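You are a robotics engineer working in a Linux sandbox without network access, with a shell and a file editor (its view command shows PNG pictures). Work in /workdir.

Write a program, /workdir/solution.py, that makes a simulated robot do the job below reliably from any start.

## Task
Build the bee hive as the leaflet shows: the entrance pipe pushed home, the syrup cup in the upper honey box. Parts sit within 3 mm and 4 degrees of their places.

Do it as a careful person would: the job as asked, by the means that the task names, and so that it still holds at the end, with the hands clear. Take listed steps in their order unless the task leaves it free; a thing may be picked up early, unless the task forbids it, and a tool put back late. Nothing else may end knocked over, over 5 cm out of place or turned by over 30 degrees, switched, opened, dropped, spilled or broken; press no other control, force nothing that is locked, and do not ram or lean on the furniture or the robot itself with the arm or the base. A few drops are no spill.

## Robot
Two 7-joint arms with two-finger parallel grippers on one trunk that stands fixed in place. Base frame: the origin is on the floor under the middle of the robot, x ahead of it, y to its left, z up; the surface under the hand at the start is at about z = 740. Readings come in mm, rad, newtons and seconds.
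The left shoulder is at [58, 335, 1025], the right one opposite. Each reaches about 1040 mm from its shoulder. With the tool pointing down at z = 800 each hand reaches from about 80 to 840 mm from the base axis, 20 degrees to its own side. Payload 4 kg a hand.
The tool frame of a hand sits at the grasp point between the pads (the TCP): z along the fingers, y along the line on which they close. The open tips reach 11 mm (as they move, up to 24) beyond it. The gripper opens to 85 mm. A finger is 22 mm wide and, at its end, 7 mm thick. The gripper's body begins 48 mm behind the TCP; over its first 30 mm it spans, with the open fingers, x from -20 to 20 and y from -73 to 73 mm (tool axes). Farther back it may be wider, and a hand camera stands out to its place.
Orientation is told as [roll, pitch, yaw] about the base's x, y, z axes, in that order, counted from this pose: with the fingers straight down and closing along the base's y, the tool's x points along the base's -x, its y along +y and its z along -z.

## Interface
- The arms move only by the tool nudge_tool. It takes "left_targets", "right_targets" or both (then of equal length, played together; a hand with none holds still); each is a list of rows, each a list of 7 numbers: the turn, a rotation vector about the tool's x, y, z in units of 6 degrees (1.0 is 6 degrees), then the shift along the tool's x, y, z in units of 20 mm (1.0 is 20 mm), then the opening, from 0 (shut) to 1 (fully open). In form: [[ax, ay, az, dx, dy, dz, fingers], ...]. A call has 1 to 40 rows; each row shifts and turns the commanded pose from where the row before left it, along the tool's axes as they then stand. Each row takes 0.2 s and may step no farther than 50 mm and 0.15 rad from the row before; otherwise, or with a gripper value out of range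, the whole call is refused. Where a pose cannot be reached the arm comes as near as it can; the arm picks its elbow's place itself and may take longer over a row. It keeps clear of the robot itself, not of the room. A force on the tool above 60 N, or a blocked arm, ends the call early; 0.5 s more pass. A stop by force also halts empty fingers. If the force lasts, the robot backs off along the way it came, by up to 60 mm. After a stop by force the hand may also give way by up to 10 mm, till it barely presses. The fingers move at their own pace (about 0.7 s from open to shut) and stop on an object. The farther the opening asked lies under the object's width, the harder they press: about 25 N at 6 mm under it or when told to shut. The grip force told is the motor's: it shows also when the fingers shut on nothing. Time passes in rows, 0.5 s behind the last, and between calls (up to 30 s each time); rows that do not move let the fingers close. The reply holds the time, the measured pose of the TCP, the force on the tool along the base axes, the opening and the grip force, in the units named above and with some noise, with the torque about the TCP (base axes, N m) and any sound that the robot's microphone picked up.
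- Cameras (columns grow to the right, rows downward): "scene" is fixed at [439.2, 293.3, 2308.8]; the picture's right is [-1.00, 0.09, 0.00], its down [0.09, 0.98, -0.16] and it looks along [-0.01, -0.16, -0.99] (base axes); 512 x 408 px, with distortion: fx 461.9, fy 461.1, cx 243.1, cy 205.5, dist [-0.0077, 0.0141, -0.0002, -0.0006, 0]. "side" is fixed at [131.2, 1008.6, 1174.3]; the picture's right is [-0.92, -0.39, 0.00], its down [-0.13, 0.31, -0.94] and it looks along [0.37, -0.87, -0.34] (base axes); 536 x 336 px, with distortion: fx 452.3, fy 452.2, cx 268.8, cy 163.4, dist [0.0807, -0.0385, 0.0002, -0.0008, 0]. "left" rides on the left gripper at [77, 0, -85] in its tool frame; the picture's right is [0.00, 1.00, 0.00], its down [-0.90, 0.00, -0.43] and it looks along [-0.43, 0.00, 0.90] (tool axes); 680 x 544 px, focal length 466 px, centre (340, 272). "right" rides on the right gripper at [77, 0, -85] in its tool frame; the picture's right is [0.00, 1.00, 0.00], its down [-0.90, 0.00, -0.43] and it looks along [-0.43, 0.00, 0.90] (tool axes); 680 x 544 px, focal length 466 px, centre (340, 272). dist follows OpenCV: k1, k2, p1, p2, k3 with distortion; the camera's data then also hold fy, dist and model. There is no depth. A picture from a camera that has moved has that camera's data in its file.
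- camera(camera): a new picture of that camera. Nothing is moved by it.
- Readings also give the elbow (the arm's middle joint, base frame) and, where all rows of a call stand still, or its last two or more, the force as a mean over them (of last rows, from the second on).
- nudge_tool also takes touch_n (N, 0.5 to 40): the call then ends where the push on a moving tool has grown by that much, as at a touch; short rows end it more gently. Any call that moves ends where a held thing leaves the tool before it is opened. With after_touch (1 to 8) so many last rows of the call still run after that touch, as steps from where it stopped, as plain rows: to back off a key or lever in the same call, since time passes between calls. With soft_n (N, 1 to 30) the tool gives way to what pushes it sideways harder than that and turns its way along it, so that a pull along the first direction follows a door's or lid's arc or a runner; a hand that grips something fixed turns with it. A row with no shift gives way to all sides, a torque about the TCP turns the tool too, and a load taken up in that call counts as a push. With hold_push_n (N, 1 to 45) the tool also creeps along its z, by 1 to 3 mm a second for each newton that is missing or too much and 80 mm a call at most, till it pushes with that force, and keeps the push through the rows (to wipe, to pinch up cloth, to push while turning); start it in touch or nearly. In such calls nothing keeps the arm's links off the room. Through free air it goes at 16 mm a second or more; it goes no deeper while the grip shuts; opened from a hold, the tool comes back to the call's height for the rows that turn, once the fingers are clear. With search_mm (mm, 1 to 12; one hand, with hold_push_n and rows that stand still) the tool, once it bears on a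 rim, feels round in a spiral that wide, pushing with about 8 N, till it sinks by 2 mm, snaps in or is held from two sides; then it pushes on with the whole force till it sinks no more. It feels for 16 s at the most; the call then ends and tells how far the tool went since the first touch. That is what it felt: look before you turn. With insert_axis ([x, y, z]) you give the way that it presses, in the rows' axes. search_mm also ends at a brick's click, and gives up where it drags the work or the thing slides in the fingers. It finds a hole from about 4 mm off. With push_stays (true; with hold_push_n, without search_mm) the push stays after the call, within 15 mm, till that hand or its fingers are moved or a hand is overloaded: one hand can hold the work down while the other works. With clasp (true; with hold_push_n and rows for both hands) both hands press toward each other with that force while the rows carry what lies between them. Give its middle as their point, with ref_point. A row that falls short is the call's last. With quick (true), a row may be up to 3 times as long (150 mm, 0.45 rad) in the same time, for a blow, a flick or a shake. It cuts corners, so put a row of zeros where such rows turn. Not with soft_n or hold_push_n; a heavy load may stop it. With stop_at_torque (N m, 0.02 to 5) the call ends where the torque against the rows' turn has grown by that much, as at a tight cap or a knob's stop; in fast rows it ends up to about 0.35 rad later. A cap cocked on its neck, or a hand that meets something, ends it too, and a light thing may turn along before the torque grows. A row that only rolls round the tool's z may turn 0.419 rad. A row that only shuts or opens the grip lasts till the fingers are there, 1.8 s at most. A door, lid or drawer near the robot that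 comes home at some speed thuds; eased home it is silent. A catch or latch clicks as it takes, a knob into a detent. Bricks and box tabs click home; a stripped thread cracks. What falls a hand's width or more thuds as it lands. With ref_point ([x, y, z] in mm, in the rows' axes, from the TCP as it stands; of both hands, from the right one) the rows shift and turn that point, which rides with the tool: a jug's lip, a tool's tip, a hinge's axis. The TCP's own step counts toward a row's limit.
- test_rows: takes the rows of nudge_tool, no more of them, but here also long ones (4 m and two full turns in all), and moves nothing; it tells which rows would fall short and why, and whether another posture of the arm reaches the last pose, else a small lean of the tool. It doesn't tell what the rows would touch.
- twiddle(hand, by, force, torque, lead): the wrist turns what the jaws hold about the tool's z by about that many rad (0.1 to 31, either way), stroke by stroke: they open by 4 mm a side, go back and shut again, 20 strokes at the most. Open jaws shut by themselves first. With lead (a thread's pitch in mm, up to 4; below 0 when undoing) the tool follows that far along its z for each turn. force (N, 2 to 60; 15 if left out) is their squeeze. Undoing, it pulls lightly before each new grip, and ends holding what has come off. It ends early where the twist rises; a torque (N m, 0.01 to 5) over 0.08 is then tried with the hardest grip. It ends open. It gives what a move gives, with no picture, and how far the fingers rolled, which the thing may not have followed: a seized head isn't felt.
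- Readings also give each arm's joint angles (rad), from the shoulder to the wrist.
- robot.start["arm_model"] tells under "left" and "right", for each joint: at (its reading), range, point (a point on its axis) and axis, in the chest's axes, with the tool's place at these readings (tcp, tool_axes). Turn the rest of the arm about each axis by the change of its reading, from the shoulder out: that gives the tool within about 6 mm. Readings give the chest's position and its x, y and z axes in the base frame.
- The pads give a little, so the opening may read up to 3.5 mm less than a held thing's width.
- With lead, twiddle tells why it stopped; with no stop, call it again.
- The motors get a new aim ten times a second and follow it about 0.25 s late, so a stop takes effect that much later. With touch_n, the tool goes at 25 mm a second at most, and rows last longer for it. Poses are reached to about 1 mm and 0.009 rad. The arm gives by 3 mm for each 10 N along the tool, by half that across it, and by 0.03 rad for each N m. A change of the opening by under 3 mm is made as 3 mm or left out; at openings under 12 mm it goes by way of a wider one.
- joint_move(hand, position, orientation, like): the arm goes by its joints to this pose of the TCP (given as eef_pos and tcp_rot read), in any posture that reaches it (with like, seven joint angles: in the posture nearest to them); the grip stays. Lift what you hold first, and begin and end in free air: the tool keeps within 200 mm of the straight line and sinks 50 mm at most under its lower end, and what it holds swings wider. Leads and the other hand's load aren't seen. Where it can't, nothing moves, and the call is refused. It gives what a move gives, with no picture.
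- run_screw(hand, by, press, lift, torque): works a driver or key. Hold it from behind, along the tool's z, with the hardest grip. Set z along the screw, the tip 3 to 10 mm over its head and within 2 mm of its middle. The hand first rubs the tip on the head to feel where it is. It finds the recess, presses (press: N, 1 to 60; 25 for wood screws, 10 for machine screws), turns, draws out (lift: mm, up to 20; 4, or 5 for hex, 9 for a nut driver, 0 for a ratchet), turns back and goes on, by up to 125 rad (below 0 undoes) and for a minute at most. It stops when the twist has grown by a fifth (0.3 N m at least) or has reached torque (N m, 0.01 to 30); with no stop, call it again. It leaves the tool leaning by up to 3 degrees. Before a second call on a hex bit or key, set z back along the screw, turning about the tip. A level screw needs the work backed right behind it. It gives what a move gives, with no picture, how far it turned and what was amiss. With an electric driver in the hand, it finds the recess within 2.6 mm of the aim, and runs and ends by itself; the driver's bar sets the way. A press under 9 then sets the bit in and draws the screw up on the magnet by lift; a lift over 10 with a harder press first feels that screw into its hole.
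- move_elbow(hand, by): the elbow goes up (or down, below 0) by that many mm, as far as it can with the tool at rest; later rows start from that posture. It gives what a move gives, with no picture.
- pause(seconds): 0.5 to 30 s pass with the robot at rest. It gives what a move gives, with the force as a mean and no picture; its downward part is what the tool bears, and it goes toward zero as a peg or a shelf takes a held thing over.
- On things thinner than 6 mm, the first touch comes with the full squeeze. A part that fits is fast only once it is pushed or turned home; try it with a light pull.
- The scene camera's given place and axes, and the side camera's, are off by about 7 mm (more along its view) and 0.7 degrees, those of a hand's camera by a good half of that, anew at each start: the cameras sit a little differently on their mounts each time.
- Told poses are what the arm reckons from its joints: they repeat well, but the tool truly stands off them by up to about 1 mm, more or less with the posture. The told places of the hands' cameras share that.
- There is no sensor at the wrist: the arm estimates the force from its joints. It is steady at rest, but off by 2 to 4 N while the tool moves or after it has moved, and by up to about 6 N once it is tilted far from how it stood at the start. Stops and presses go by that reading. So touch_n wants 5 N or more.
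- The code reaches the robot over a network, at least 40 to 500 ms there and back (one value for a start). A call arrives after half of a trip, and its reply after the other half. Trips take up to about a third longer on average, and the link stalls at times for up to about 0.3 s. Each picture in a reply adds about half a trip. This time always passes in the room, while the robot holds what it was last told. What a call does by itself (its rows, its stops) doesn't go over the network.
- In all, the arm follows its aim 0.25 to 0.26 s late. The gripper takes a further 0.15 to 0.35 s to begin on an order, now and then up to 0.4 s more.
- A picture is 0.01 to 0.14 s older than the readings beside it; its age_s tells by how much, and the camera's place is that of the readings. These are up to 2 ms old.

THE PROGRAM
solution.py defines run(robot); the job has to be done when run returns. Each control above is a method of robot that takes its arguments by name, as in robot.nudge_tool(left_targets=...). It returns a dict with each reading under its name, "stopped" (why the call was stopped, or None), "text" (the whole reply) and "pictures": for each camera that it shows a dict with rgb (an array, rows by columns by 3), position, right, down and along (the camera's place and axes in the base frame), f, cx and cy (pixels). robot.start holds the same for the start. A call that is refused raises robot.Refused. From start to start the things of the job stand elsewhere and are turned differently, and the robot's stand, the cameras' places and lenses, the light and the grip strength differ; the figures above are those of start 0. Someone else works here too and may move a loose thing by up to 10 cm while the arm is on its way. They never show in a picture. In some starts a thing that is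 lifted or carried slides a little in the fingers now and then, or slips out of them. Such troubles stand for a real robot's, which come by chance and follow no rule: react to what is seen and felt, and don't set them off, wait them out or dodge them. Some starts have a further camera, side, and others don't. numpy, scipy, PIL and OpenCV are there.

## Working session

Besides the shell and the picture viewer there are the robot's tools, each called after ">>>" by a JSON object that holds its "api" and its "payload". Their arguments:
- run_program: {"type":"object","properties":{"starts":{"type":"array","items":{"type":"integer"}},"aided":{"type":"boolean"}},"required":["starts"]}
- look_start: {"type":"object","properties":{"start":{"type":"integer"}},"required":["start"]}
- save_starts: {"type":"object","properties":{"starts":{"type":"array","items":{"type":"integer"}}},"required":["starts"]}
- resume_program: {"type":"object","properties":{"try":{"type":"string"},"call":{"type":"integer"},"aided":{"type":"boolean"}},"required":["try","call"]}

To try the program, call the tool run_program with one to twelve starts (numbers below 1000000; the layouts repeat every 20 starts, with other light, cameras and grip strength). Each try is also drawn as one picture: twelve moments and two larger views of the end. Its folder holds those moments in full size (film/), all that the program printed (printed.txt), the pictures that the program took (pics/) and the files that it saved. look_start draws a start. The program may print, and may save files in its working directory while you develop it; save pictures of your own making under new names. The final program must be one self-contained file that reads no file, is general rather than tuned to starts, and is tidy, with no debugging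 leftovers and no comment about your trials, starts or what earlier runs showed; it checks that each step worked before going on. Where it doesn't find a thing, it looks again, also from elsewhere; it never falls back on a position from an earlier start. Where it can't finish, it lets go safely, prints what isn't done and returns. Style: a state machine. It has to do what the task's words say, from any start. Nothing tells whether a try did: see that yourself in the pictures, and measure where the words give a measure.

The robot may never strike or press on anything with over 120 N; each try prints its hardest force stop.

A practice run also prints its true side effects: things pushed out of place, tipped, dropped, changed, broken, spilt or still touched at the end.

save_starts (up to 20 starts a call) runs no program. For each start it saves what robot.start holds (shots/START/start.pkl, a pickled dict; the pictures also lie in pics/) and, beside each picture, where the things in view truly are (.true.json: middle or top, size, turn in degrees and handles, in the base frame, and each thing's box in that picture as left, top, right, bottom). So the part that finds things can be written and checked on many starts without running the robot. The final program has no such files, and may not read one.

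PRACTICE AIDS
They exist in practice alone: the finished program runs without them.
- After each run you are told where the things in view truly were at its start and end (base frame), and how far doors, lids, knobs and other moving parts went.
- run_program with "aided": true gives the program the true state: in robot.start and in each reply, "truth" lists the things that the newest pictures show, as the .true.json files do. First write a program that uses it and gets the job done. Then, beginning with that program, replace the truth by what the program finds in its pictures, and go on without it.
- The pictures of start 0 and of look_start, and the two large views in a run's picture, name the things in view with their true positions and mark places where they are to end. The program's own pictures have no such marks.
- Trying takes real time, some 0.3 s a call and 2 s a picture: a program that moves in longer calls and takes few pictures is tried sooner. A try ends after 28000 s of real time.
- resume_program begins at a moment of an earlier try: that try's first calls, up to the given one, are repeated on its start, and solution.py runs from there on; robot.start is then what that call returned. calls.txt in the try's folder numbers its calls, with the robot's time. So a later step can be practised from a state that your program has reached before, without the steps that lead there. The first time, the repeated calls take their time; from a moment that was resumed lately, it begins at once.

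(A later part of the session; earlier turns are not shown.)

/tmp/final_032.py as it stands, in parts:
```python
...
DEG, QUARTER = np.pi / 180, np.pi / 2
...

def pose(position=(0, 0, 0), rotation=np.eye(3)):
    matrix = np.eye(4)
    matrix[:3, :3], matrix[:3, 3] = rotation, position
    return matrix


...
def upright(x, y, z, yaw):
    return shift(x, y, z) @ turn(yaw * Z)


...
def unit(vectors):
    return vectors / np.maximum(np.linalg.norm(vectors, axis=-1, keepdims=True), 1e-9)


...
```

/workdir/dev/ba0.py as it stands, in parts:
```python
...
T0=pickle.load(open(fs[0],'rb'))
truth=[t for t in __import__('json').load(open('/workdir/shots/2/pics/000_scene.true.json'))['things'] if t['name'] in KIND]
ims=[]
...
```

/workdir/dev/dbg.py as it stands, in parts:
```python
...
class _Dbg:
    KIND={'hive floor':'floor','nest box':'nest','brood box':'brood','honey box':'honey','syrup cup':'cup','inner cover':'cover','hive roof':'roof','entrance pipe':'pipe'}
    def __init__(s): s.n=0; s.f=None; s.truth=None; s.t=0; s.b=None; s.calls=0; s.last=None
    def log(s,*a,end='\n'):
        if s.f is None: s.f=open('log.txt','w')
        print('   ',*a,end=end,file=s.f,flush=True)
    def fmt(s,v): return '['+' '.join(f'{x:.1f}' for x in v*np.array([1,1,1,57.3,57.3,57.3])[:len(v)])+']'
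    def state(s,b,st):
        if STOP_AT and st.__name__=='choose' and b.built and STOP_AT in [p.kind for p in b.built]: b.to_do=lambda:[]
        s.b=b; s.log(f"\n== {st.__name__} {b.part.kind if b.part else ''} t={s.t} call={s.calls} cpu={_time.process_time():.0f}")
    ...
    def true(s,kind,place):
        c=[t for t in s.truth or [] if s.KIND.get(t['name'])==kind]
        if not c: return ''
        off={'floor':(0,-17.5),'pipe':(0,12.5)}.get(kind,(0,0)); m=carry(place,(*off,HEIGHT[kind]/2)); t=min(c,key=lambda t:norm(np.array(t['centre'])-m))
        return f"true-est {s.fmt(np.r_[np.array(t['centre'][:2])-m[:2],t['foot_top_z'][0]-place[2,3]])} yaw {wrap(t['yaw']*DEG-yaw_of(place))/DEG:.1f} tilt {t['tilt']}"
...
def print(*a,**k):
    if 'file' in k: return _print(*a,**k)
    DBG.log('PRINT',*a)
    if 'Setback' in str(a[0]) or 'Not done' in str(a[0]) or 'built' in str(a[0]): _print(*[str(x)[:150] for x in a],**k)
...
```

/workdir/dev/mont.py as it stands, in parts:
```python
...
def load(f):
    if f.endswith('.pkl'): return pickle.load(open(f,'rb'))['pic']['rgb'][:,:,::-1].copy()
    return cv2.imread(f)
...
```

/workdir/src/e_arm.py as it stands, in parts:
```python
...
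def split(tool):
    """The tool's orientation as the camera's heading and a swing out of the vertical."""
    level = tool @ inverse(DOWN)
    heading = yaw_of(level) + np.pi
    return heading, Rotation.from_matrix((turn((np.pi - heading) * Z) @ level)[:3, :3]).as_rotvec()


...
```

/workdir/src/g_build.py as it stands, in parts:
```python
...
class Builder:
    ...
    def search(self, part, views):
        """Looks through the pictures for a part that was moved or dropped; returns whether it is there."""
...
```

View /tmp/m.png

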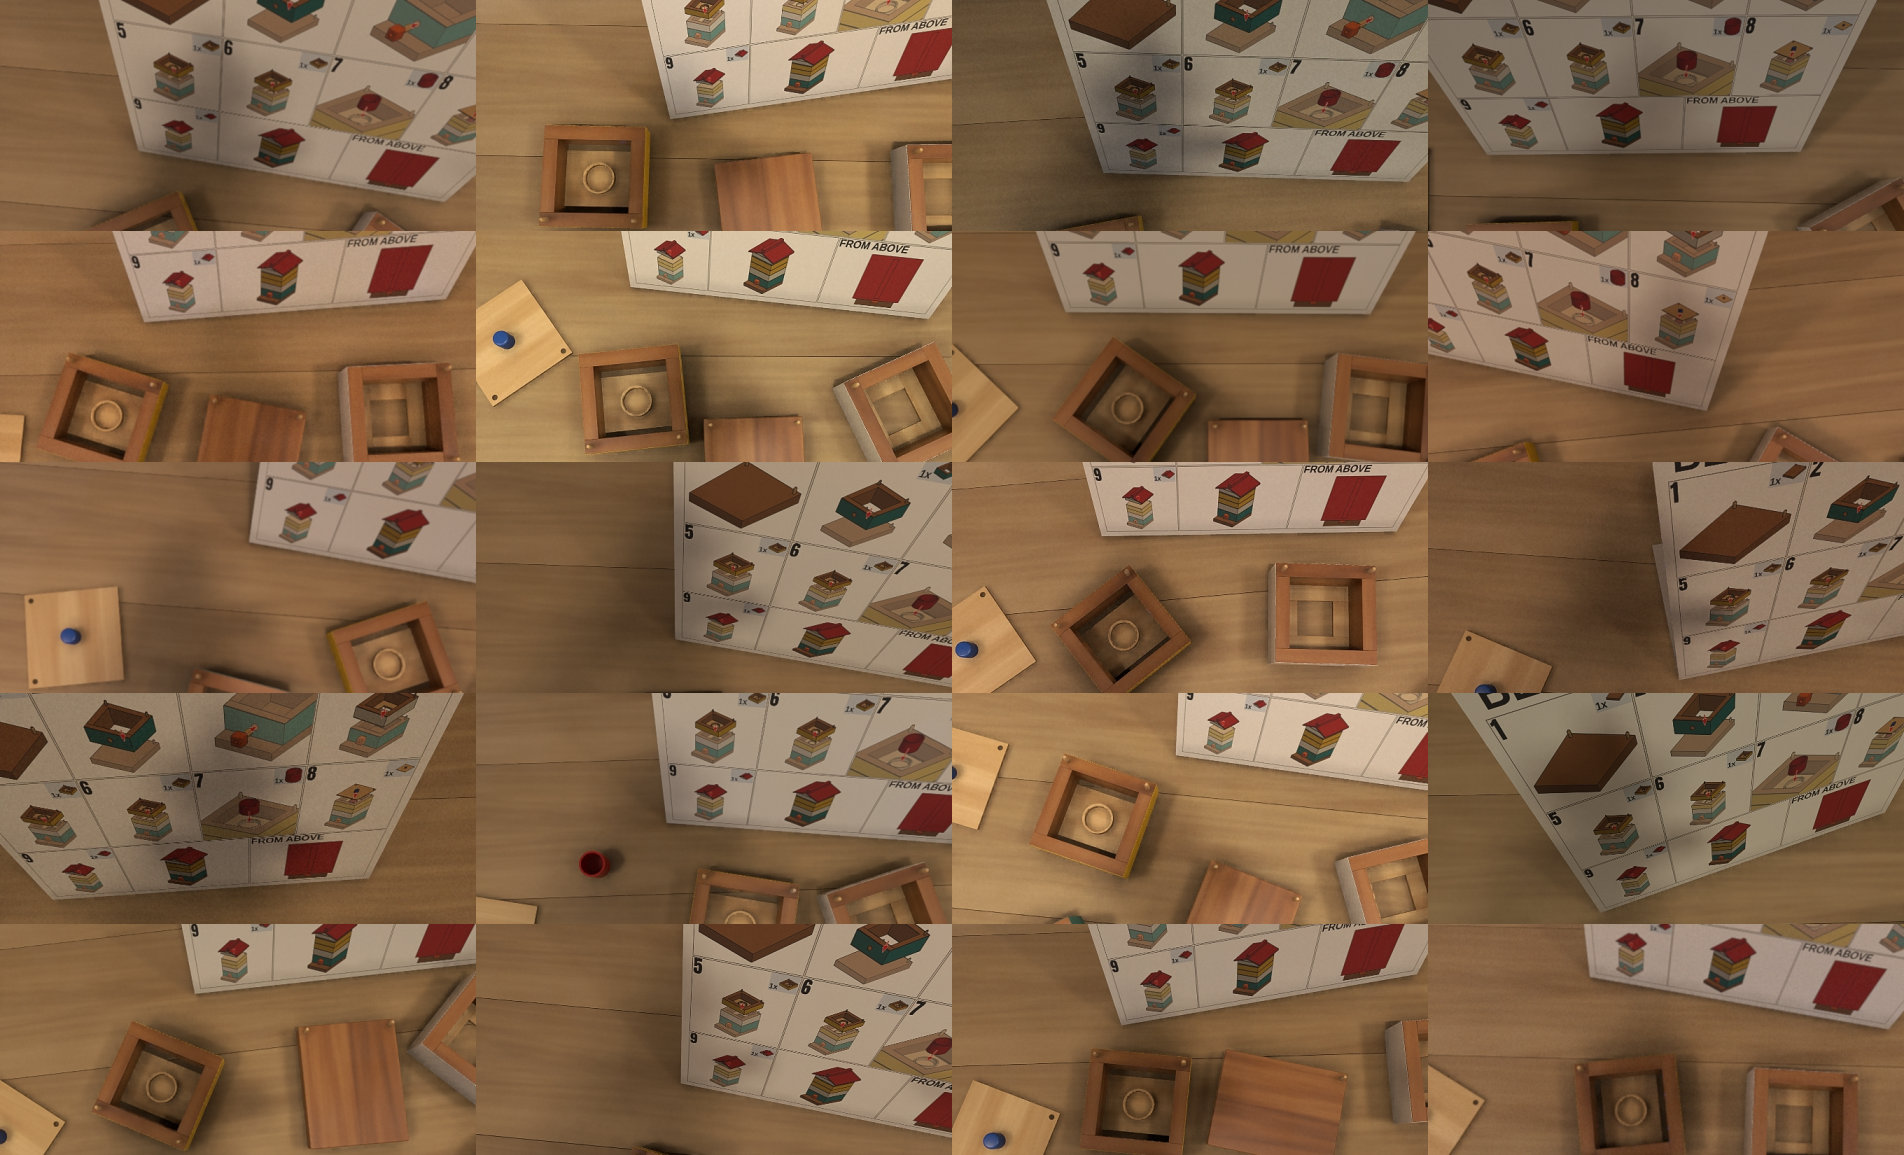

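```bash
cd /workdir && cat > /tmp/gb.py <<'EOF'
import json,glob,cv2,numpy as np,sys
exec(open('/tmp/final_032.py').read())
best={1:[],-1:[]}
for f in glob.glob('shots/*/pics/*side.true.json'):
    T=json.load(open(f)); T=T if isinstance(T,list) else list(T.values())[0]
    t=[t for t in T if t['name']=='hive roof']
    if not t: continue
    t=t[0]; cam=json.load(open(f.replace('.true.json','.json'))); pos=np.array(cam['position'])
    place=upright(*t['centre'],t['yaw']*DEG); d=pos-place[:3,3]; c=unit(d)@place[:3,1]
    key=[k for k in t if 'box' in k][0]
    best[int(np.sign(c))].append((abs(c),f.replace('.true.json','.png'),t[key]))
rows=[]
for s in (1,-1):
    r=[]
    for c,f,b in sorted(best[s],reverse=True)[:4]:
        print(s,round(c,2),f,b); im=cv2.imread(f); im=cv2.getRectSubPix(im,(80,60),((b[0]+b[2])/2,(b[1]+b[3])/2))
        r.append(cv2.convertScaleAbs(cv2.resize(im,(400,300),interpolation=cv2.INTER_CUBIC),alpha=1.5))
    rows.append(np.hstack(r+[r[0]*0]*(4-len(r))))
cv2.imwrite('/tmp/m2.png',np.vstack(rows))
EOF
OMP_NUM_THREADS=1 python3 /tmp/gb.py; ls runs | head -30 | tr '\n' ' '
```

```text
002_start4 003_start2 004_start2 005_start2 006_start2 007_start2 008_start2 009_start3 010_start0 010_start1 010_start10 010_start11 010_start12 010_start13 010_start4 010_start5 010_start6 010_start7 010_start8 010_start9 011_start0 012_start0 012_start2 012_start3 012_start4 013_start2 014_start2 015_start2 016_start2 017_start2 Traceback (most recent call last):
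  File "/tmp/gb.py", line 6, in <module>
    t=[t for t in T if t['name']=='hive roof']
                  ^
TypeError: 'float' object is not iterable
```

```bash
cd /workdir && sed -i "s/list(T.values())\[0\]/[v for v in T.values() if isinstance(v,list)][0]/" /tmp/gb.py && OMP_NUM_THREADS=1 python3 /tmp/gb.py
```

```text
1 0.96 shots/12/pics/000_side.png [374, 131, 436, 163]
1 0.84 shots/9/pics/000_side.png [347, 119, 418, 152]
1 0.75 shots/1/pics/000_side.png [362, 193, 466, 258]
1 0.74 shots/3/pics/000_side.png [341, 221, 473, 304]
-1 0.95 shots/7/pics/000_side.png [366, 114, 424, 149]
-1 0.85 shots/13/pics/000_side.png [256, 84, 317, 118]
-1 0.8 shots/14/pics/000_side.png [317, 109, 385, 141]
-1 0.75 shots/10/pics/000_side.png [254, 109, 321, 140]
```

View /tmp/m2.png

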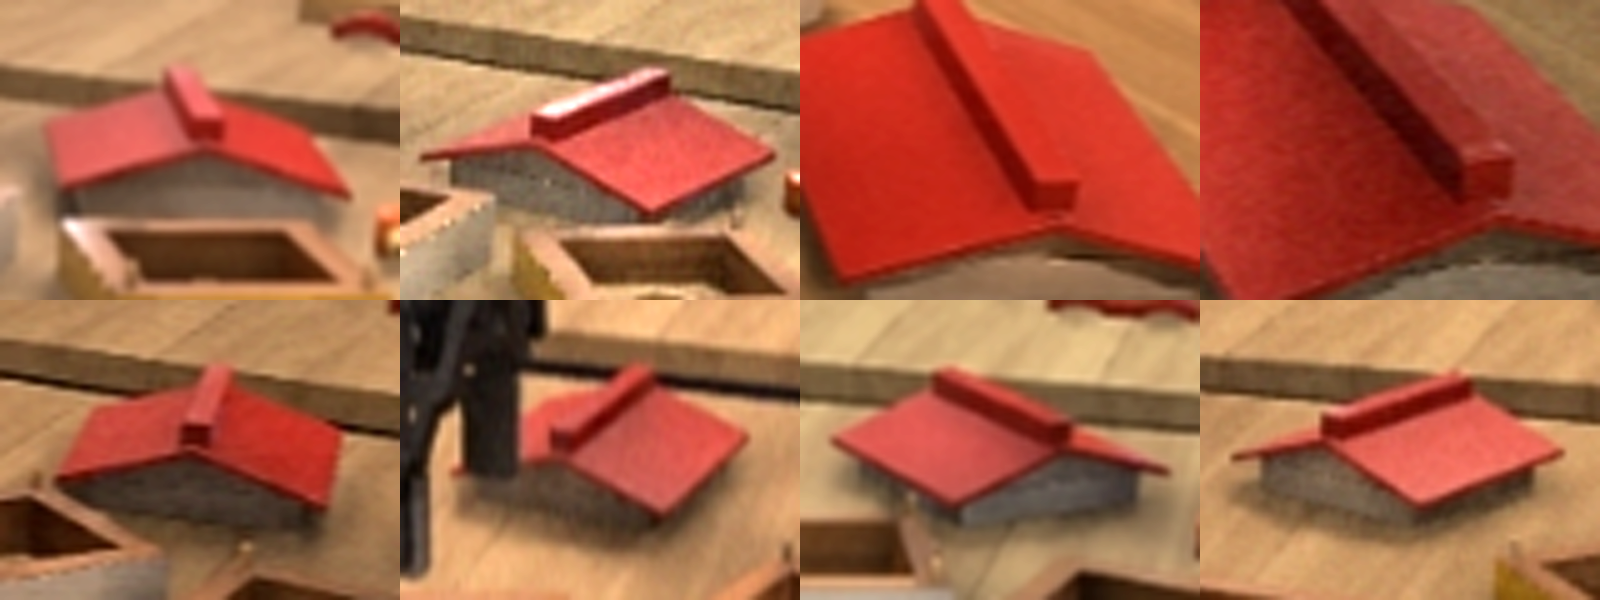

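>>> {"api": "run_program", "payload": {"starts": [105,106,107,108,109,110,112,113,2131,3456,7718,9043]}}

```text
start 105: the program ran to its end; ended at 717 s after 404 calls; force stops 0; side effects: none; picture: runs/033_start105/film.png
truly, at the start (base frame, mm): hive floor middle [611.0, 47.0, 757.0], turned -88.0 degrees; nest box middle [500.0, 260.0, 771.0], turned 148.0 degrees; brood box middle [704.0, -149.0, 766.0], turned 24.0 degrees; honey box middle [510.0, -121.0, 762.0], turned -112.0 degrees; honey box middle [717.0, 206.0, 762.0], turned 96.0 degrees; syrup cup middle [542.0, 469.0, 752.0], turned -154.0 degrees; inner cover middle [800.0, 388.0, 750.0], turned 126.0 degrees; hive roof middle [653.0, -385.0, 772.0], turned 40.0 degrees; entrance pipe middle [493.0, -392.0, 752.0], turned -154.0 degrees
truly, at the end (base frame, mm): hive floor middle [616.0, 48.0, 757.0], turned -88.0 degrees; nest box middle [633.0, 49.0, 793.0], turned -88.0 degrees; brood box middle [634.0, 48.0, 838.0], turned -89.0 degrees; honey box middle [633.0, 47.0, 906.0], turned -89.0 degrees; honey box middle [634.0, 48.0, 874.0], turned -88.0 degrees; syrup cup middle [634.0, 47.0, 900.0], turned 117.0 degrees; inner cover middle [633.0, 47.0, 926.0], turned -89.0 degrees; hive roof middle [633.0, 47.0, 952.0], turned 91.0 degrees; entrance pipe middle [569.0, 47.0, 785.0], turned -88.0 degrees
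The nest box is in place.
The entrance pipe is home.
Setback: the right hand was stopped: stopped in row 8 (right hand): the held thing left the tool; the commanded pose is now the measured one
The brood box is in place.
The honey box is in place.
The honey box is in place.
The syrup cup is in place.
Setback: the left hand was stopped: stopped in row 7 (left hand): the held thing left the tool; the commanded pose is now the measured one
Setback: the left hand was stopped: stopped in row 9 (left hand): the held thing left the tool; the commanded pose is now the measured one
The inner cover is in place.
The roof is in place.
The hive is built.

start 106: the program ran to its end; ended at 593 s after 324 calls; force stops 0; side effects: none; picture: runs/033_start106/film.png
truly, at the start (base frame, mm): hive floor middle [608.0, 8.0, 757.0], turned -89.0 degrees; nest box middle [520.0, 161.0, 771.0], turned 92.0 degrees; brood box middle [702.0, -146.0, 766.0], turned 173.0 degrees; honey box middle [500.0, -174.0, 762.0], turned -109.0 degrees; honey box middle [705.0, 180.0, 762.0], turned 145.0 degrees; syrup cup middle [546.0, 397.0, 752.0], turned -108.0 degrees; inner cover middle [702.0, 420.0, 750.0], turned -42.0 degrees; hive roof middle [669.0, -377.0, 772.0], turned -108.0 degrees; entrance pipe middle [456.0, -360.0, 752.0], turned 24.0 degrees
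truly, at the end (base frame, mm): hive floor middle [614.0, 9.0, 757.0], turned -89.0 degrees; nest box middle [632.0, 10.0, 793.0], turned -89.0 degrees; brood box middle [632.0, 10.0, 838.0], turned -89.0 degrees; honey box middle [632.0, 9.0, 906.0], turned -89.0 degrees; honey box middle [632.0, 10.0, 874.0], turned -89.0 degrees; syrup cup middle [632.0, 9.0, 900.0], turned 166.0 degrees; inner cover middle [632.0, 9.0, 926.0], turned -88.0 degrees; hive roof middle [633.0, 10.0, 952.0], turned -88.0 degrees; entrance pipe middle [568.0, 9.0, 785.0], turned -89.0 degrees
The nest box is in place.
Setback: the entrance pipe is not where it was
The entrance pipe is home.
The brood box is in place.
The honey box is in place.
The honey box is in place.
The syrup cup is in place.
The inner cover is in place.
The roof is in place.
The hive is built.

start 107: the program ran to its end; ended at 597 s after 316 calls; force stops 0; side effects: none; picture: runs/033_start107/film.png
truly, at the start (base frame, mm): hive floor middle [508.0, 141.0, 757.0], turned -85.0 degrees; nest box middle [384.0, 323.0, 771.0], turned 171.0 degrees; brood box middle [589.0, -59.0, 766.0], turned -121.0 degrees; honey box middle [411.0, -53.0, 762.0], turned -178.0 degrees; honey box middle [575.0, 323.0, 762.0], turned -69.0 degrees; syrup cup middle [432.0, 475.0, 752.0], turned -115.0 degrees; inner cover middle [650.0, 591.0, 750.0], turned 63.0 degrees; hive roof middle [580.0, -306.0, 772.0], turned -162.0 degrees; entrance pipe middle [410.0, -250.0, 752.0], turned -13.0 degrees; hive leaflet middle [840.0, 235.0, 873.0], turned -102.0 degrees
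truly, at the end (base frame, mm): hive floor middle [512.0, 142.0, 757.0], turned -85.0 degrees; nest box middle [530.0, 144.0, 793.0], turned -85.0 degrees; brood box middle [530.0, 144.0, 838.0], turned -85.0 degrees; honey box middle [529.0, 146.0, 906.0], turned -85.0 degrees; honey box middle [529.0, 145.0, 874.0], turned -85.0 degrees; syrup cup middle [529.0, 147.0, 900.0], turned -154.0 degrees; inner cover middle [528.0, 146.0, 926.0], turned -85.0 degrees; hive roof middle [529.0, 147.0, 952.0], turned 94.0 degrees; entrance pipe middle [465.0, 139.0, 785.0], turned -85.0 degrees
The nest box is in place.
The entrance pipe is home.
The brood box is in place.
The honey box is in place.
The honey box is in place.
The syrup cup is in place.
The inner cover is in place.
The roof is in place.
The hive is built.

start 108: the program ran to its end; ended at 578 s after 314 calls; force stops 0; side effects: none; picture: runs/033_start108/film.png
truly, at the start (base frame, mm): hive floor middle [484.0, -64.0, 757.0], turned -178.0 degrees; nest box middle [588.0, 109.0, 771.0], turned -104.0 degrees; brood box middle [650.0, -327.0, 766.0], turned -117.0 degrees; honey box middle [482.0, -273.0, 762.0], turned -94.0 degrees; honey box middle [673.0, -102.0, 762.0], turned 108.0 degrees; syrup cup middle [436.0, 261.0, 752.0], turned 140.0 degrees; inner cover middle [709.0, 329.0, 750.0], turned 6.0 degrees; hive roof middle [598.0, -514.0, 772.0], turned 175.0 degrees; entrance pipe middle [468.0, -435.0, 752.0], turned -133.0 degrees
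truly, at the end (base frame, mm): hive floor middle [484.0, -67.0, 757.0], turned -179.0 degrees; nest box middle [483.0, -85.0, 793.0], turned -178.0 degrees; brood box middle [483.0, -85.0, 838.0], turned -179.0 degrees; honey box middle [484.0, -85.0, 906.0], turned -178.0 degrees; honey box middle [483.0, -84.0, 874.0], turned -179.0 degrees; syrup cup middle [484.0, -85.0, 900.0], turned 73.0 degrees; inner cover middle [485.0, -85.0, 926.0], turned -178.0 degrees; hive roof middle [484.0, -85.0, 952.0], turned 2.0 degrees; entrance pipe middle [481.0, -21.0, 785.0], turned -178.0 degrees
The nest box is in place.
The entrance pipe is home.
The brood box is in place.
The honey box is in place.
The honey box is in place.
The syrup cup is in place.
The inner cover is in place.
The roof is in place.
The hive is built.

start 109: the program ran to its end; ended at 853 s after 437 calls; force stops 0; side effects: none; picture: runs/033_start109/film.png
truly, at the start (base frame, mm): hive floor middle [432.0, -25.0, 757.0], turned 94.0 degrees; nest box middle [388.0, 138.0, 771.0], turned -91.0 degrees; brood box middle [526.0, -197.0, 766.0], turned -94.0 degrees; honey box middle [343.0, -217.0, 762.0], turned 126.0 degrees; honey box middle [559.0, 147.0, 762.0], turned 2.0 degrees; syrup cup middle [496.0, 275.0, 752.0], turned 85.0 degrees; inner cover middle [480.0, 444.0, 750.0], turned -62.0 degrees; hive roof middle [454.0, -418.0, 772.0], turned -10.0 degrees; entrance pipe middle [324.0, -427.0, 752.0], turned 31.0 degrees; hive leaflet middle [764.0, -73.0, 873.0], turned -100.0 degrees
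truly, at the end (base frame, mm): hive floor middle [421.0, -30.0, 757.0], turned 94.0 degrees; nest box middle [403.0, -32.0, 793.0], turned 94.0 degrees; brood box middle [403.0, -31.0, 838.0], turned 94.0 degrees; honey box middle [403.0, -32.0, 874.0], turned 94.0 degrees; honey box middle [402.0, -33.0, 906.0], turned 94.0 degrees; syrup cup middle [403.0, -33.0, 900.0], turned -46.0 degrees; inner cover middle [402.0, -32.0, 926.0], turned 94.0 degrees; hive roof middle [403.0, -32.0, 952.0], turned 94.0 degrees; entrance pipe middle [468.0, -28.0, 785.0], turned 94.0 degrees
The nest box is in place.
The roof is in the way of the entrance pipe.
The entrance pipe is home.
The brood box is in place.
The honey box is in place.
The honey box is in place.
The syrup cup is in place.
Setback: the left hand was stopped: stopped in row 3 (left hand): the held thing left the tool; the commanded pose is now the measured one
Setback: the left hand was stopped: stopped in row 4 (left hand): the held thing left the tool; the commanded pose is now the measured one
The inner cover is in place.
The roof is in place.
The hive is built.

start 110: the program ran to its end; ended at 2010 s after 1110 calls; force stops 0; side effects: none; picture: runs/033_start110/film.png
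truly, at the start (base frame, mm): hive floor middle [525.0, -37.0, 757.0], turned -97.0 degrees; nest box middle [509.0, 197.0, 771.0], turned -177.0 degrees; brood box middle [734.0, -81.0, 766.0], turned -92.0 degrees; honey box middle [553.0, -254.0, 762.0], turned -136.0 degrees; honey box middle [711.0, 185.0, 762.0], turned -52.0 degrees; syrup cup middle [444.0, 356.0, 752.0], turned -111.0 degrees; inner cover middle [693.0, 396.0, 750.0], turned -55.0 degrees; hive roof middle [775.0, -459.0, 772.0], turned 161.0 degrees; entrance pipe middle [488.0, -453.0, 752.0], turned 49.0 degrees
truly, at the end (base frame, mm): hive floor middle [529.0, -37.0, 757.0], turned -98.0 degrees; nest box middle [547.0, -38.0, 793.0], turned -98.0 degrees; brood box middle [547.0, -38.0, 838.0], turned -98.0 degrees; honey box middle [547.0, -39.0, 874.0], turned -98.0 degrees; honey box middle [546.0, -40.0, 906.0], turned -98.0 degrees; syrup cup middle [546.0, -40.0, 900.0], turned -5.0 degrees; inner cover middle [693.0, 396.0, 750.0], turned -55.0 degrees; hive roof middle [775.0, -459.0, 772.0], turned 161.0 degrees; entrance pipe middle [483.0, -29.0, 785.0], turned -98.0 degrees
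The nest box is in place.
The entrance pipe is home.
Setback: the brood box is not where it was
The brood box is in place.
The honey box is in place.
The honey box is in place.
Setback: the left hand was stopped: stopped in row 13 (left hand): the held thing left the tool; the commanded pose is now the measured one
Setback: the syrup cup is not where it was
Setback: the syrup cup is not to be found
Setback: the syrup cup does not sit right
Setback: the syrup cup is not to be found
Setback: the syrup cup is not to be found
Setback: the syrup cup is not to be found
Setback: the syrup cup is not to be found
Setback: the syrup cup is not to be found
Not done: syrup cup, inner cover, roof.

start 112: the program ran to its end; ended at 671 s after 376 calls; force stops 0; side effects: none; picture: runs/033_start112/film.png
truly, at the start (base frame, mm): hive floor middle [462.0, 82.0, 757.0], turned -92.0 degrees; nest box middle [319.0, 241.0, 771.0], turned -84.0 degrees; brood box middle [550.0, -97.0, 766.0], turned -84.0 degrees; honey box middle [370.0, -128.0, 762.0], turned 33.0 degrees; honey box middle [496.0, 276.0, 762.0], turned -62.0 degrees; syrup cup middle [288.0, 460.0, 752.0], turned 7.0 degrees; inner cover middle [632.0, 484.0, 750.0], turned -161.0 degrees; hive roof middle [462.0, -354.0, 772.0], turned 26.0 degrees; entrance pipe middle [319.0, -277.0, 752.0], turned 17.0 degrees; hive leaflet middle [781.0, 136.0, 873.0], turned -86.0 degrees
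truly, at the end (base frame, mm): hive floor middle [469.0, 82.0, 757.0], turned -91.0 degrees; nest box middle [487.0, 82.0, 793.0], turned -91.0 degrees; brood box middle [486.0, 82.0, 838.0], turned -91.0 degrees; honey box middle [486.0, 82.0, 906.0], turned -91.0 degrees; honey box middle [486.0, 82.0, 874.0], turned -92.0 degrees; syrup cup middle [487.0, 81.0, 900.0], turned -84.0 degrees; inner cover middle [487.0, 81.0, 926.0], turned -91.0 degrees; hive roof middle [487.0, 81.0, 952.0], turned -91.0 degrees; entrance pipe middle [423.0, 84.0, 785.0], turned -91.0 degrees
The nest box is in place.
The entrance pipe is home.
The brood box is in place.
The honey box is in place.
The honey box is in place.
Setback: the fingers did not close on the syrup cup
The syrup cup is in place.
Setback: the left hand was stopped: stopped in row 6 (left hand): the held thing left the tool; the commanded pose is now the measured one
Setback: the left hand was stopped: stopped in row 16 (left hand): the held thing left the tool; the commanded pose is now the measured one
The inner cover is in place.
The roof is in place.
The hive is built.

start 113: the program ran to its end; ended at 785 s after 364 calls; force stops 0; side effects: none; picture: runs/033_start113/film.png
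truly, at the start (base frame, mm): hive floor middle [433.0, -52.0, 757.0], turned -179.0 degrees; nest box middle [431.0, 129.0, 771.0], turned 91.0 degrees; brood box middle [626.0, -124.0, 766.0], turned -72.0 degrees; honey box middle [442.0, -238.0, 762.0], turned -107.0 degrees; honey box middle [627.0, 63.0, 762.0], turned -99.0 degrees; syrup cup middle [711.0, 255.0, 752.0], turned 105.0 degrees; inner cover middle [603.0, 409.0, 750.0], turned 81.0 degrees; hive roof middle [646.0, -461.0, 772.0], turned 173.0 degrees; entrance pipe middle [457.0, -366.0, 752.0], turned -25.0 degrees
truly, at the end (base frame, mm): hive floor middle [433.0, -65.0, 757.0], turned 180.0 degrees; nest box middle [433.0, -82.0, 793.0], turned 180.0 degrees; brood box middle [432.0, -82.0, 838.0], turned 180.0 degrees; honey box middle [432.0, -82.0, 874.0], turned 180.0 degrees; honey box middle [432.0, -82.0, 906.0], turned 180.0 degrees; syrup cup middle [432.0, -83.0, 900.0], turned 59.0 degrees; inner cover middle [432.0, -82.0, 926.0], turned 180.0 degrees; hive roof middle [432.0, -82.0, 952.0], turned 0.0 degrees; entrance pipe middle [433.0, -18.0, 785.0], turned 180.0 degrees
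The nest box is in place.
Setback: the entrance pipe is not where it was
The entrance pipe is home.
The brood box is in place.
The honey box is in place.
The honey box is in place.
The syrup cup is in place.
The inner cover is in place.
The roof is in place.
The hive is built.

start 2131: the program ran to its end; ended at 695 s after 345 calls; force stops 0; side effects: none; picture: runs/033_start2131/film.png
truly, at the start (base frame, mm): hive floor middle [341.0, -13.0, 757.0], turned -7.0 degrees; nest box middle [352.0, 174.0, 771.0], turned 176.0 degrees; brood box middle [525.0, -200.0, 766.0], turned 5.0 degrees; honey box middle [329.0, -208.0, 762.0], turned -88.0 degrees; honey box middle [531.0, 136.0, 762.0], turned -143.0 degrees; syrup cup middle [466.0, 357.0, 752.0], turned 108.0 degrees; inner cover middle [636.0, 340.0, 750.0], turned -22.0 degrees; hive roof middle [534.0, -441.0, 772.0], turned -12.0 degrees; entrance pipe middle [351.0, -409.0, 752.0], turned 15.0 degrees; hive leaflet middle [789.0, -105.0, 873.0], turned -79.0 degrees
truly, at the end (base frame, mm): hive floor middle [342.0, -9.0, 757.0], turned -7.0 degrees; nest box middle [345.0, 9.0, 793.0], turned -7.0 degrees; brood box middle [344.0, 10.0, 838.0], turned -7.0 degrees; honey box middle [344.0, 10.0, 874.0], turned -7.0 degrees; honey box middle [343.0, 10.0, 906.0], turned -7.0 degrees; syrup cup middle [343.0, 9.0, 900.0], turned 149.0 degrees; inner cover middle [343.0, 10.0, 926.0], turned -7.0 degrees; hive roof middle [343.0, 10.0, 952.0], turned -7.0 degrees; entrance pipe middle [337.0, -55.0, 785.0], turned -7.0 degrees
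The nest box is in place.
The entrance pipe is home.
Setback: the right hand was stopped: stopped in row 4 (right hand): the held thing left the tool; the commanded pose is now the measured one
The brood box is in place.
The honey box is in place.
The honey box is in place.
The syrup cup is in place.
The inner cover is in place.
Setback: the right hand was stopped: stopped in row 3 (right hand): the held thing left the tool; the commanded pose is now the measured one
The roof is in place.
The hive is built.

start 3456: the program ran to its end; ended at 716 s after 390 calls; force stops 0; side effects: none; picture: runs/033_start3456/film.png
truly, at the start (base frame, mm): hive floor middle [726.0, -53.0, 757.0], turned -85.0 degrees; nest box middle [500.0, 145.0, 771.0], turned 11.0 degrees; brood box middle [782.0, -228.0, 766.0], turned 141.0 degrees; honey box middle [563.0, -254.0, 762.0], turned -40.0 degrees; honey box middle [724.0, 204.0, 762.0], turned 67.0 degrees; syrup cup middle [434.0, 289.0, 752.0], turned -24.0 degrees; inner cover middle [658.0, 427.0, 750.0], turned -123.0 degrees; hive roof middle [671.0, -510.0, 772.0], turned -168.0 degrees; entrance pipe middle [532.0, -428.0, 752.0], turned 70.0 degrees
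truly, at the end (base frame, mm): hive floor middle [728.0, -54.0, 757.0], turned -86.0 degrees; nest box middle [746.0, -52.0, 793.0], turned -86.0 degrees; brood box middle [747.0, -53.0, 838.0], turned -87.0 degrees; honey box middle [746.0, -52.0, 906.0], turned -87.0 degrees; honey box middle [746.0, -53.0, 874.0], turned -86.0 degrees; syrup cup middle [747.0, -52.0, 900.0], turned -63.0 degrees; inner cover middle [747.0, -52.0, 926.0], turned -87.0 degrees; hive roof middle [746.0, -52.0, 952.0], turned -87.0 degrees; entrance pipe middle [682.0, -56.0, 785.0], turned -86.0 degrees
The nest box is in place.
Setback: the fingers met something on their way to the entrance pipe
Setback: the fingers met something on their way to the entrance pipe
The entrance pipe is home.
The brood box is in place.
The honey box is in place.
The honey box is in place.
The syrup cup is in place.
The inner cover is in place.
The roof is in place.
The hive is built.

start 7718: the program ran to its end; ended at 645 s after 350 calls; force stops 0; side effects: none; picture: runs/033_start7718/film.png
truly, at the start (base frame, mm): hive floor middle [688.0, -15.0, 757.0], turned 168.0 degrees; nest box middle [513.0, 147.0, 771.0], turned -81.0 degrees; brood box middle [737.0, -240.0, 766.0], turned -177.0 degrees; honey box middle [524.0, -239.0, 762.0], turned 23.0 degrees; honey box middle [696.0, 170.0, 762.0], turned -96.0 degrees; syrup cup middle [528.0, 24.0, 752.0], turned 132.0 degrees; inner cover middle [648.0, 361.0, 750.0], turned 159.0 degrees; hive roof middle [641.0, -476.0, 772.0], turned 91.0 degrees; entrance pipe middle [486.0, -429.0, 752.0], turned 19.0 degrees
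truly, at the end (base frame, mm): hive floor middle [688.0, -18.0, 757.0], turned 168.0 degrees; nest box middle [684.0, -35.0, 793.0], turned 168.0 degrees; brood box middle [684.0, -35.0, 838.0], turned 168.0 degrees; honey box middle [685.0, -35.0, 906.0], turned 168.0 degrees; honey box middle [684.0, -35.0, 874.0], turned 168.0 degrees; syrup cup middle [685.0, -35.0, 900.0], turned 76.0 degrees; inner cover middle [685.0, -35.0, 926.0], turned 168.0 degrees; hive roof middle [684.0, -35.0, 952.0], turned 168.0 degrees; entrance pipe middle [698.0, 28.0, 785.0], turned 167.0 degrees
The nest box is in place.
The entrance pipe is home.
The brood box is in place.
The honey box is in place.
The honey box is in place.
The syrup cup is in place.
The inner cover is in place.
The roof is in place.
The hive is built.

start 9043: the program ran to its end; ended at 717 s after 373 calls; force stops 0; side effects: none; picture: runs/033_start9043/film.png
truly, at the start (base frame, mm): hive floor middle [467.0, 70.0, 757.0], turned 126.0 degrees; nest box middle [399.0, 275.0, 771.0], turned -168.0 degrees; brood box middle [616.0, -162.0, 766.0], turned -61.0 degrees; honey box middle [417.0, -165.0, 762.0], turned 35.0 degrees; honey box middle [579.0, 280.0, 762.0], turned 92.0 degrees; syrup cup middle [367.0, 466.0, 752.0], turned -90.0 degrees; inner cover middle [674.0, 484.0, 750.0], turned 3.0 degrees; hive roof middle [584.0, -378.0, 772.0], turned 165.0 degrees; entrance pipe middle [410.0, -297.0, 752.0], turned -126.0 degrees; hive leaflet middle [834.0, 133.0, 873.0], turned -89.0 degrees
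truly, at the end (base frame, mm): hive floor middle [467.0, 70.0, 757.0], turned 126.0 degrees; nest box middle [452.0, 59.0, 793.0], turned 126.0 degrees; brood box middle [453.0, 59.0, 838.0], turned 126.0 degrees; honey box middle [453.0, 59.0, 874.0], turned 126.0 degrees; honey box middle [452.0, 60.0, 906.0], turned 126.0 degrees; syrup cup middle [452.0, 59.0, 900.0], turned 171.0 degrees; inner cover middle [452.0, 60.0, 926.0], turned 126.0 degrees; hive roof middle [452.0, 60.0, 952.0], turned -53.0 degrees; entrance pipe middle [505.0, 97.0, 785.0], turned 51.0 degrees
The nest box is in place.
The honey box is in the way of the entrance pipe.
Setback: the left hand was stopped: stopped in row 3 (left hand): the held thing left the tool; the commanded pose is now the measured one
The entrance pipe is home.
The brood box is in place.
The honey box is in place.
The honey box is in place.
The syrup cup is in place.
The inner cover is in place.
The roof is in place.
The hive is built.
```

```bash
cd /workdir && grep camera runs/033_start110/calls.txt | awk '{printf "%s:%s ",$1,$2}' | cut -c1-1500; ls runs/033_start110/pics | grep png | sed -n 55,100p | tr '\n' ' '
```

```text
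6:22.1 8:25.0 10:27.8 12:31.9 14:35.7 16:40.2 18:43.4 21:49.9 23:52.7 25:55.6 27:59.6 29:63.5 31:68.0 33:71.2 36:106.6 38:110.0 41:112.5 49:123.4 51:128.8 64:145.5 67:157.5 69:164.6 72:167.8 80:178.7 84:195.1 91:204.2 94:208.7 145:278.9 147:286.1 149:288.7 152:291.2 155:294.4 157:296.3 159:298.9 161:301.5 164:304.0 172:314.7 174:318.2 183:329.2 196:345.7 199:358.2 202:370.7 204:373.7 207:376.2 215:386.9 217:391.0 230:407.5 233:417.3 235:420.6 237:424.2 240:426.6 248:437.4 250:441.7 263:458.3 265:461.8 267:469.6 269:474.2 272:480.9 280:491.2 286:500.1 288:503.3 290:512.2 292:516.0 294:517.4 296:520.2 298:523.3 300:527.2 303:536.0 306:539.1 308:540.5 310:543.5 312:546.7 314:551.5 316:560.7 318:564.7 320:566.0 322:568.8 324:572.0 326:575.6 328:579.0 330:581.7 332:584.8 334:588.6 336:590.0 338:592.8 340:595.9 342:600.3 344:601.6 346:610.7 348:614.5 350:615.8 352:618.6 354:621.7 356:625.4 359:634.2 367:644.7 369:650.5 378:662.8 380:665.9 383:675.8 385:677.2 387:680.0 389:683.3 392:692.6 394:695.5 396:698.3 398:702.4 400:706.2 402:710.7 404:714.0 406:718.3 408:721.2 410:724.0 412:727.1 414:729.8 416:733.2 418:736.9 420:740.0 423:747.4 425:750.3 427:753.3 429:757.4 431:761.2 433:765.7 435:769.0 437:773.2 439:776.1 441:778.9 443:782.0 445:784.6 447:788.1 449:791.8 451:794.9 454:806.4 456:809.2 458:811.3 461:820.5 463:823.3 465:826.2 467:830.3 469:834.2 471:838.6 473:841.9 475:846.1 477:849.0 479:851.9 481:854.9 483:857.6 485:861.1 487:864.7 489:867.9 492:875.4 494:878.3 496:881.3 498
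1058_right.png 1060_right.png 1062_right.png 1064_right.png 1066_right.png 1068_right.png 1070_right.png 1072_right.png 1074_right.png 1076_right.png 1078_right.png 1081_right.png 1083_right.png 1086_right.png 1088_right.png 1090_right.png 1093_right.png 1095_right.png 1097_right.png 1099_right.png 1101_right.png 1103_right.png 1107_left.png 1109_left.png 1111_left.png 1113_left.png 1115_left.png 1117_left.png 1119_left.png 1121_left.png 1123_left.png 1125_left.png 1127_left.png 1129_left.png 112_right.png 1131_left.png 1133_left.png 1136_left.png 1140_right.png 1143_right.png 1146_right.png 1148_right.png 1150_right.png 1152_right.png 1154_right.png 1156_right.png 
```

View /workdir/runs/033_start110/film.png

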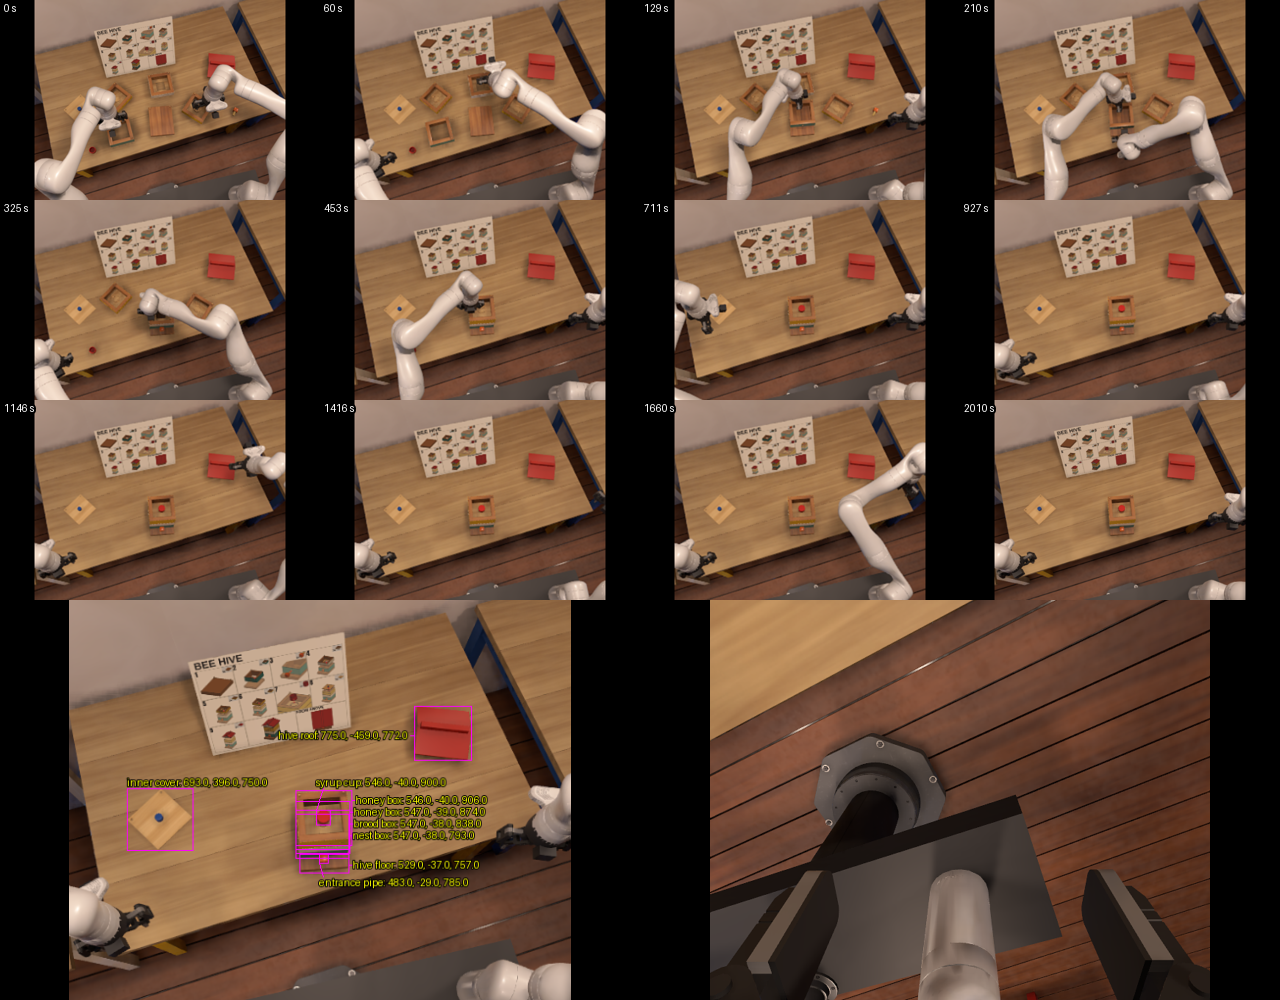

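```bash
cd /workdir && cat > dev/pp.py <<'EOF'
import sys,glob,re,cv2,numpy as np
d='/workdir/runs/'+sys.argv[1]
calls=[int(l.split()[0]) for l in open(d+'/calls.txt') if 'camera' in l]
pics=sorted([f for f in glob.glob(d+'/pics/*.png') if '/000_' not in f],key=lambda f:int(re.search(r'pics/(\d+)',f).group(1)))
ims=[]
for a in sys.argv[2:]:
    im=cv2.imread(pics[calls.index(int(a))]); cv2.putText(im,a,(5,25),0,0.9,(255,255,255),2); ims.append(im)
while len(ims)%3: ims.append(ims[0]*0)
cv2.imwrite('/tmp/m.png',np.vstack([np.hstack(ims[i:i+3]) for i in range(0,len(ims),3)]))
EOF
python3 dev/pp.py 033_start110 280 286 290 359 367 378
```

```text
(no output)
```

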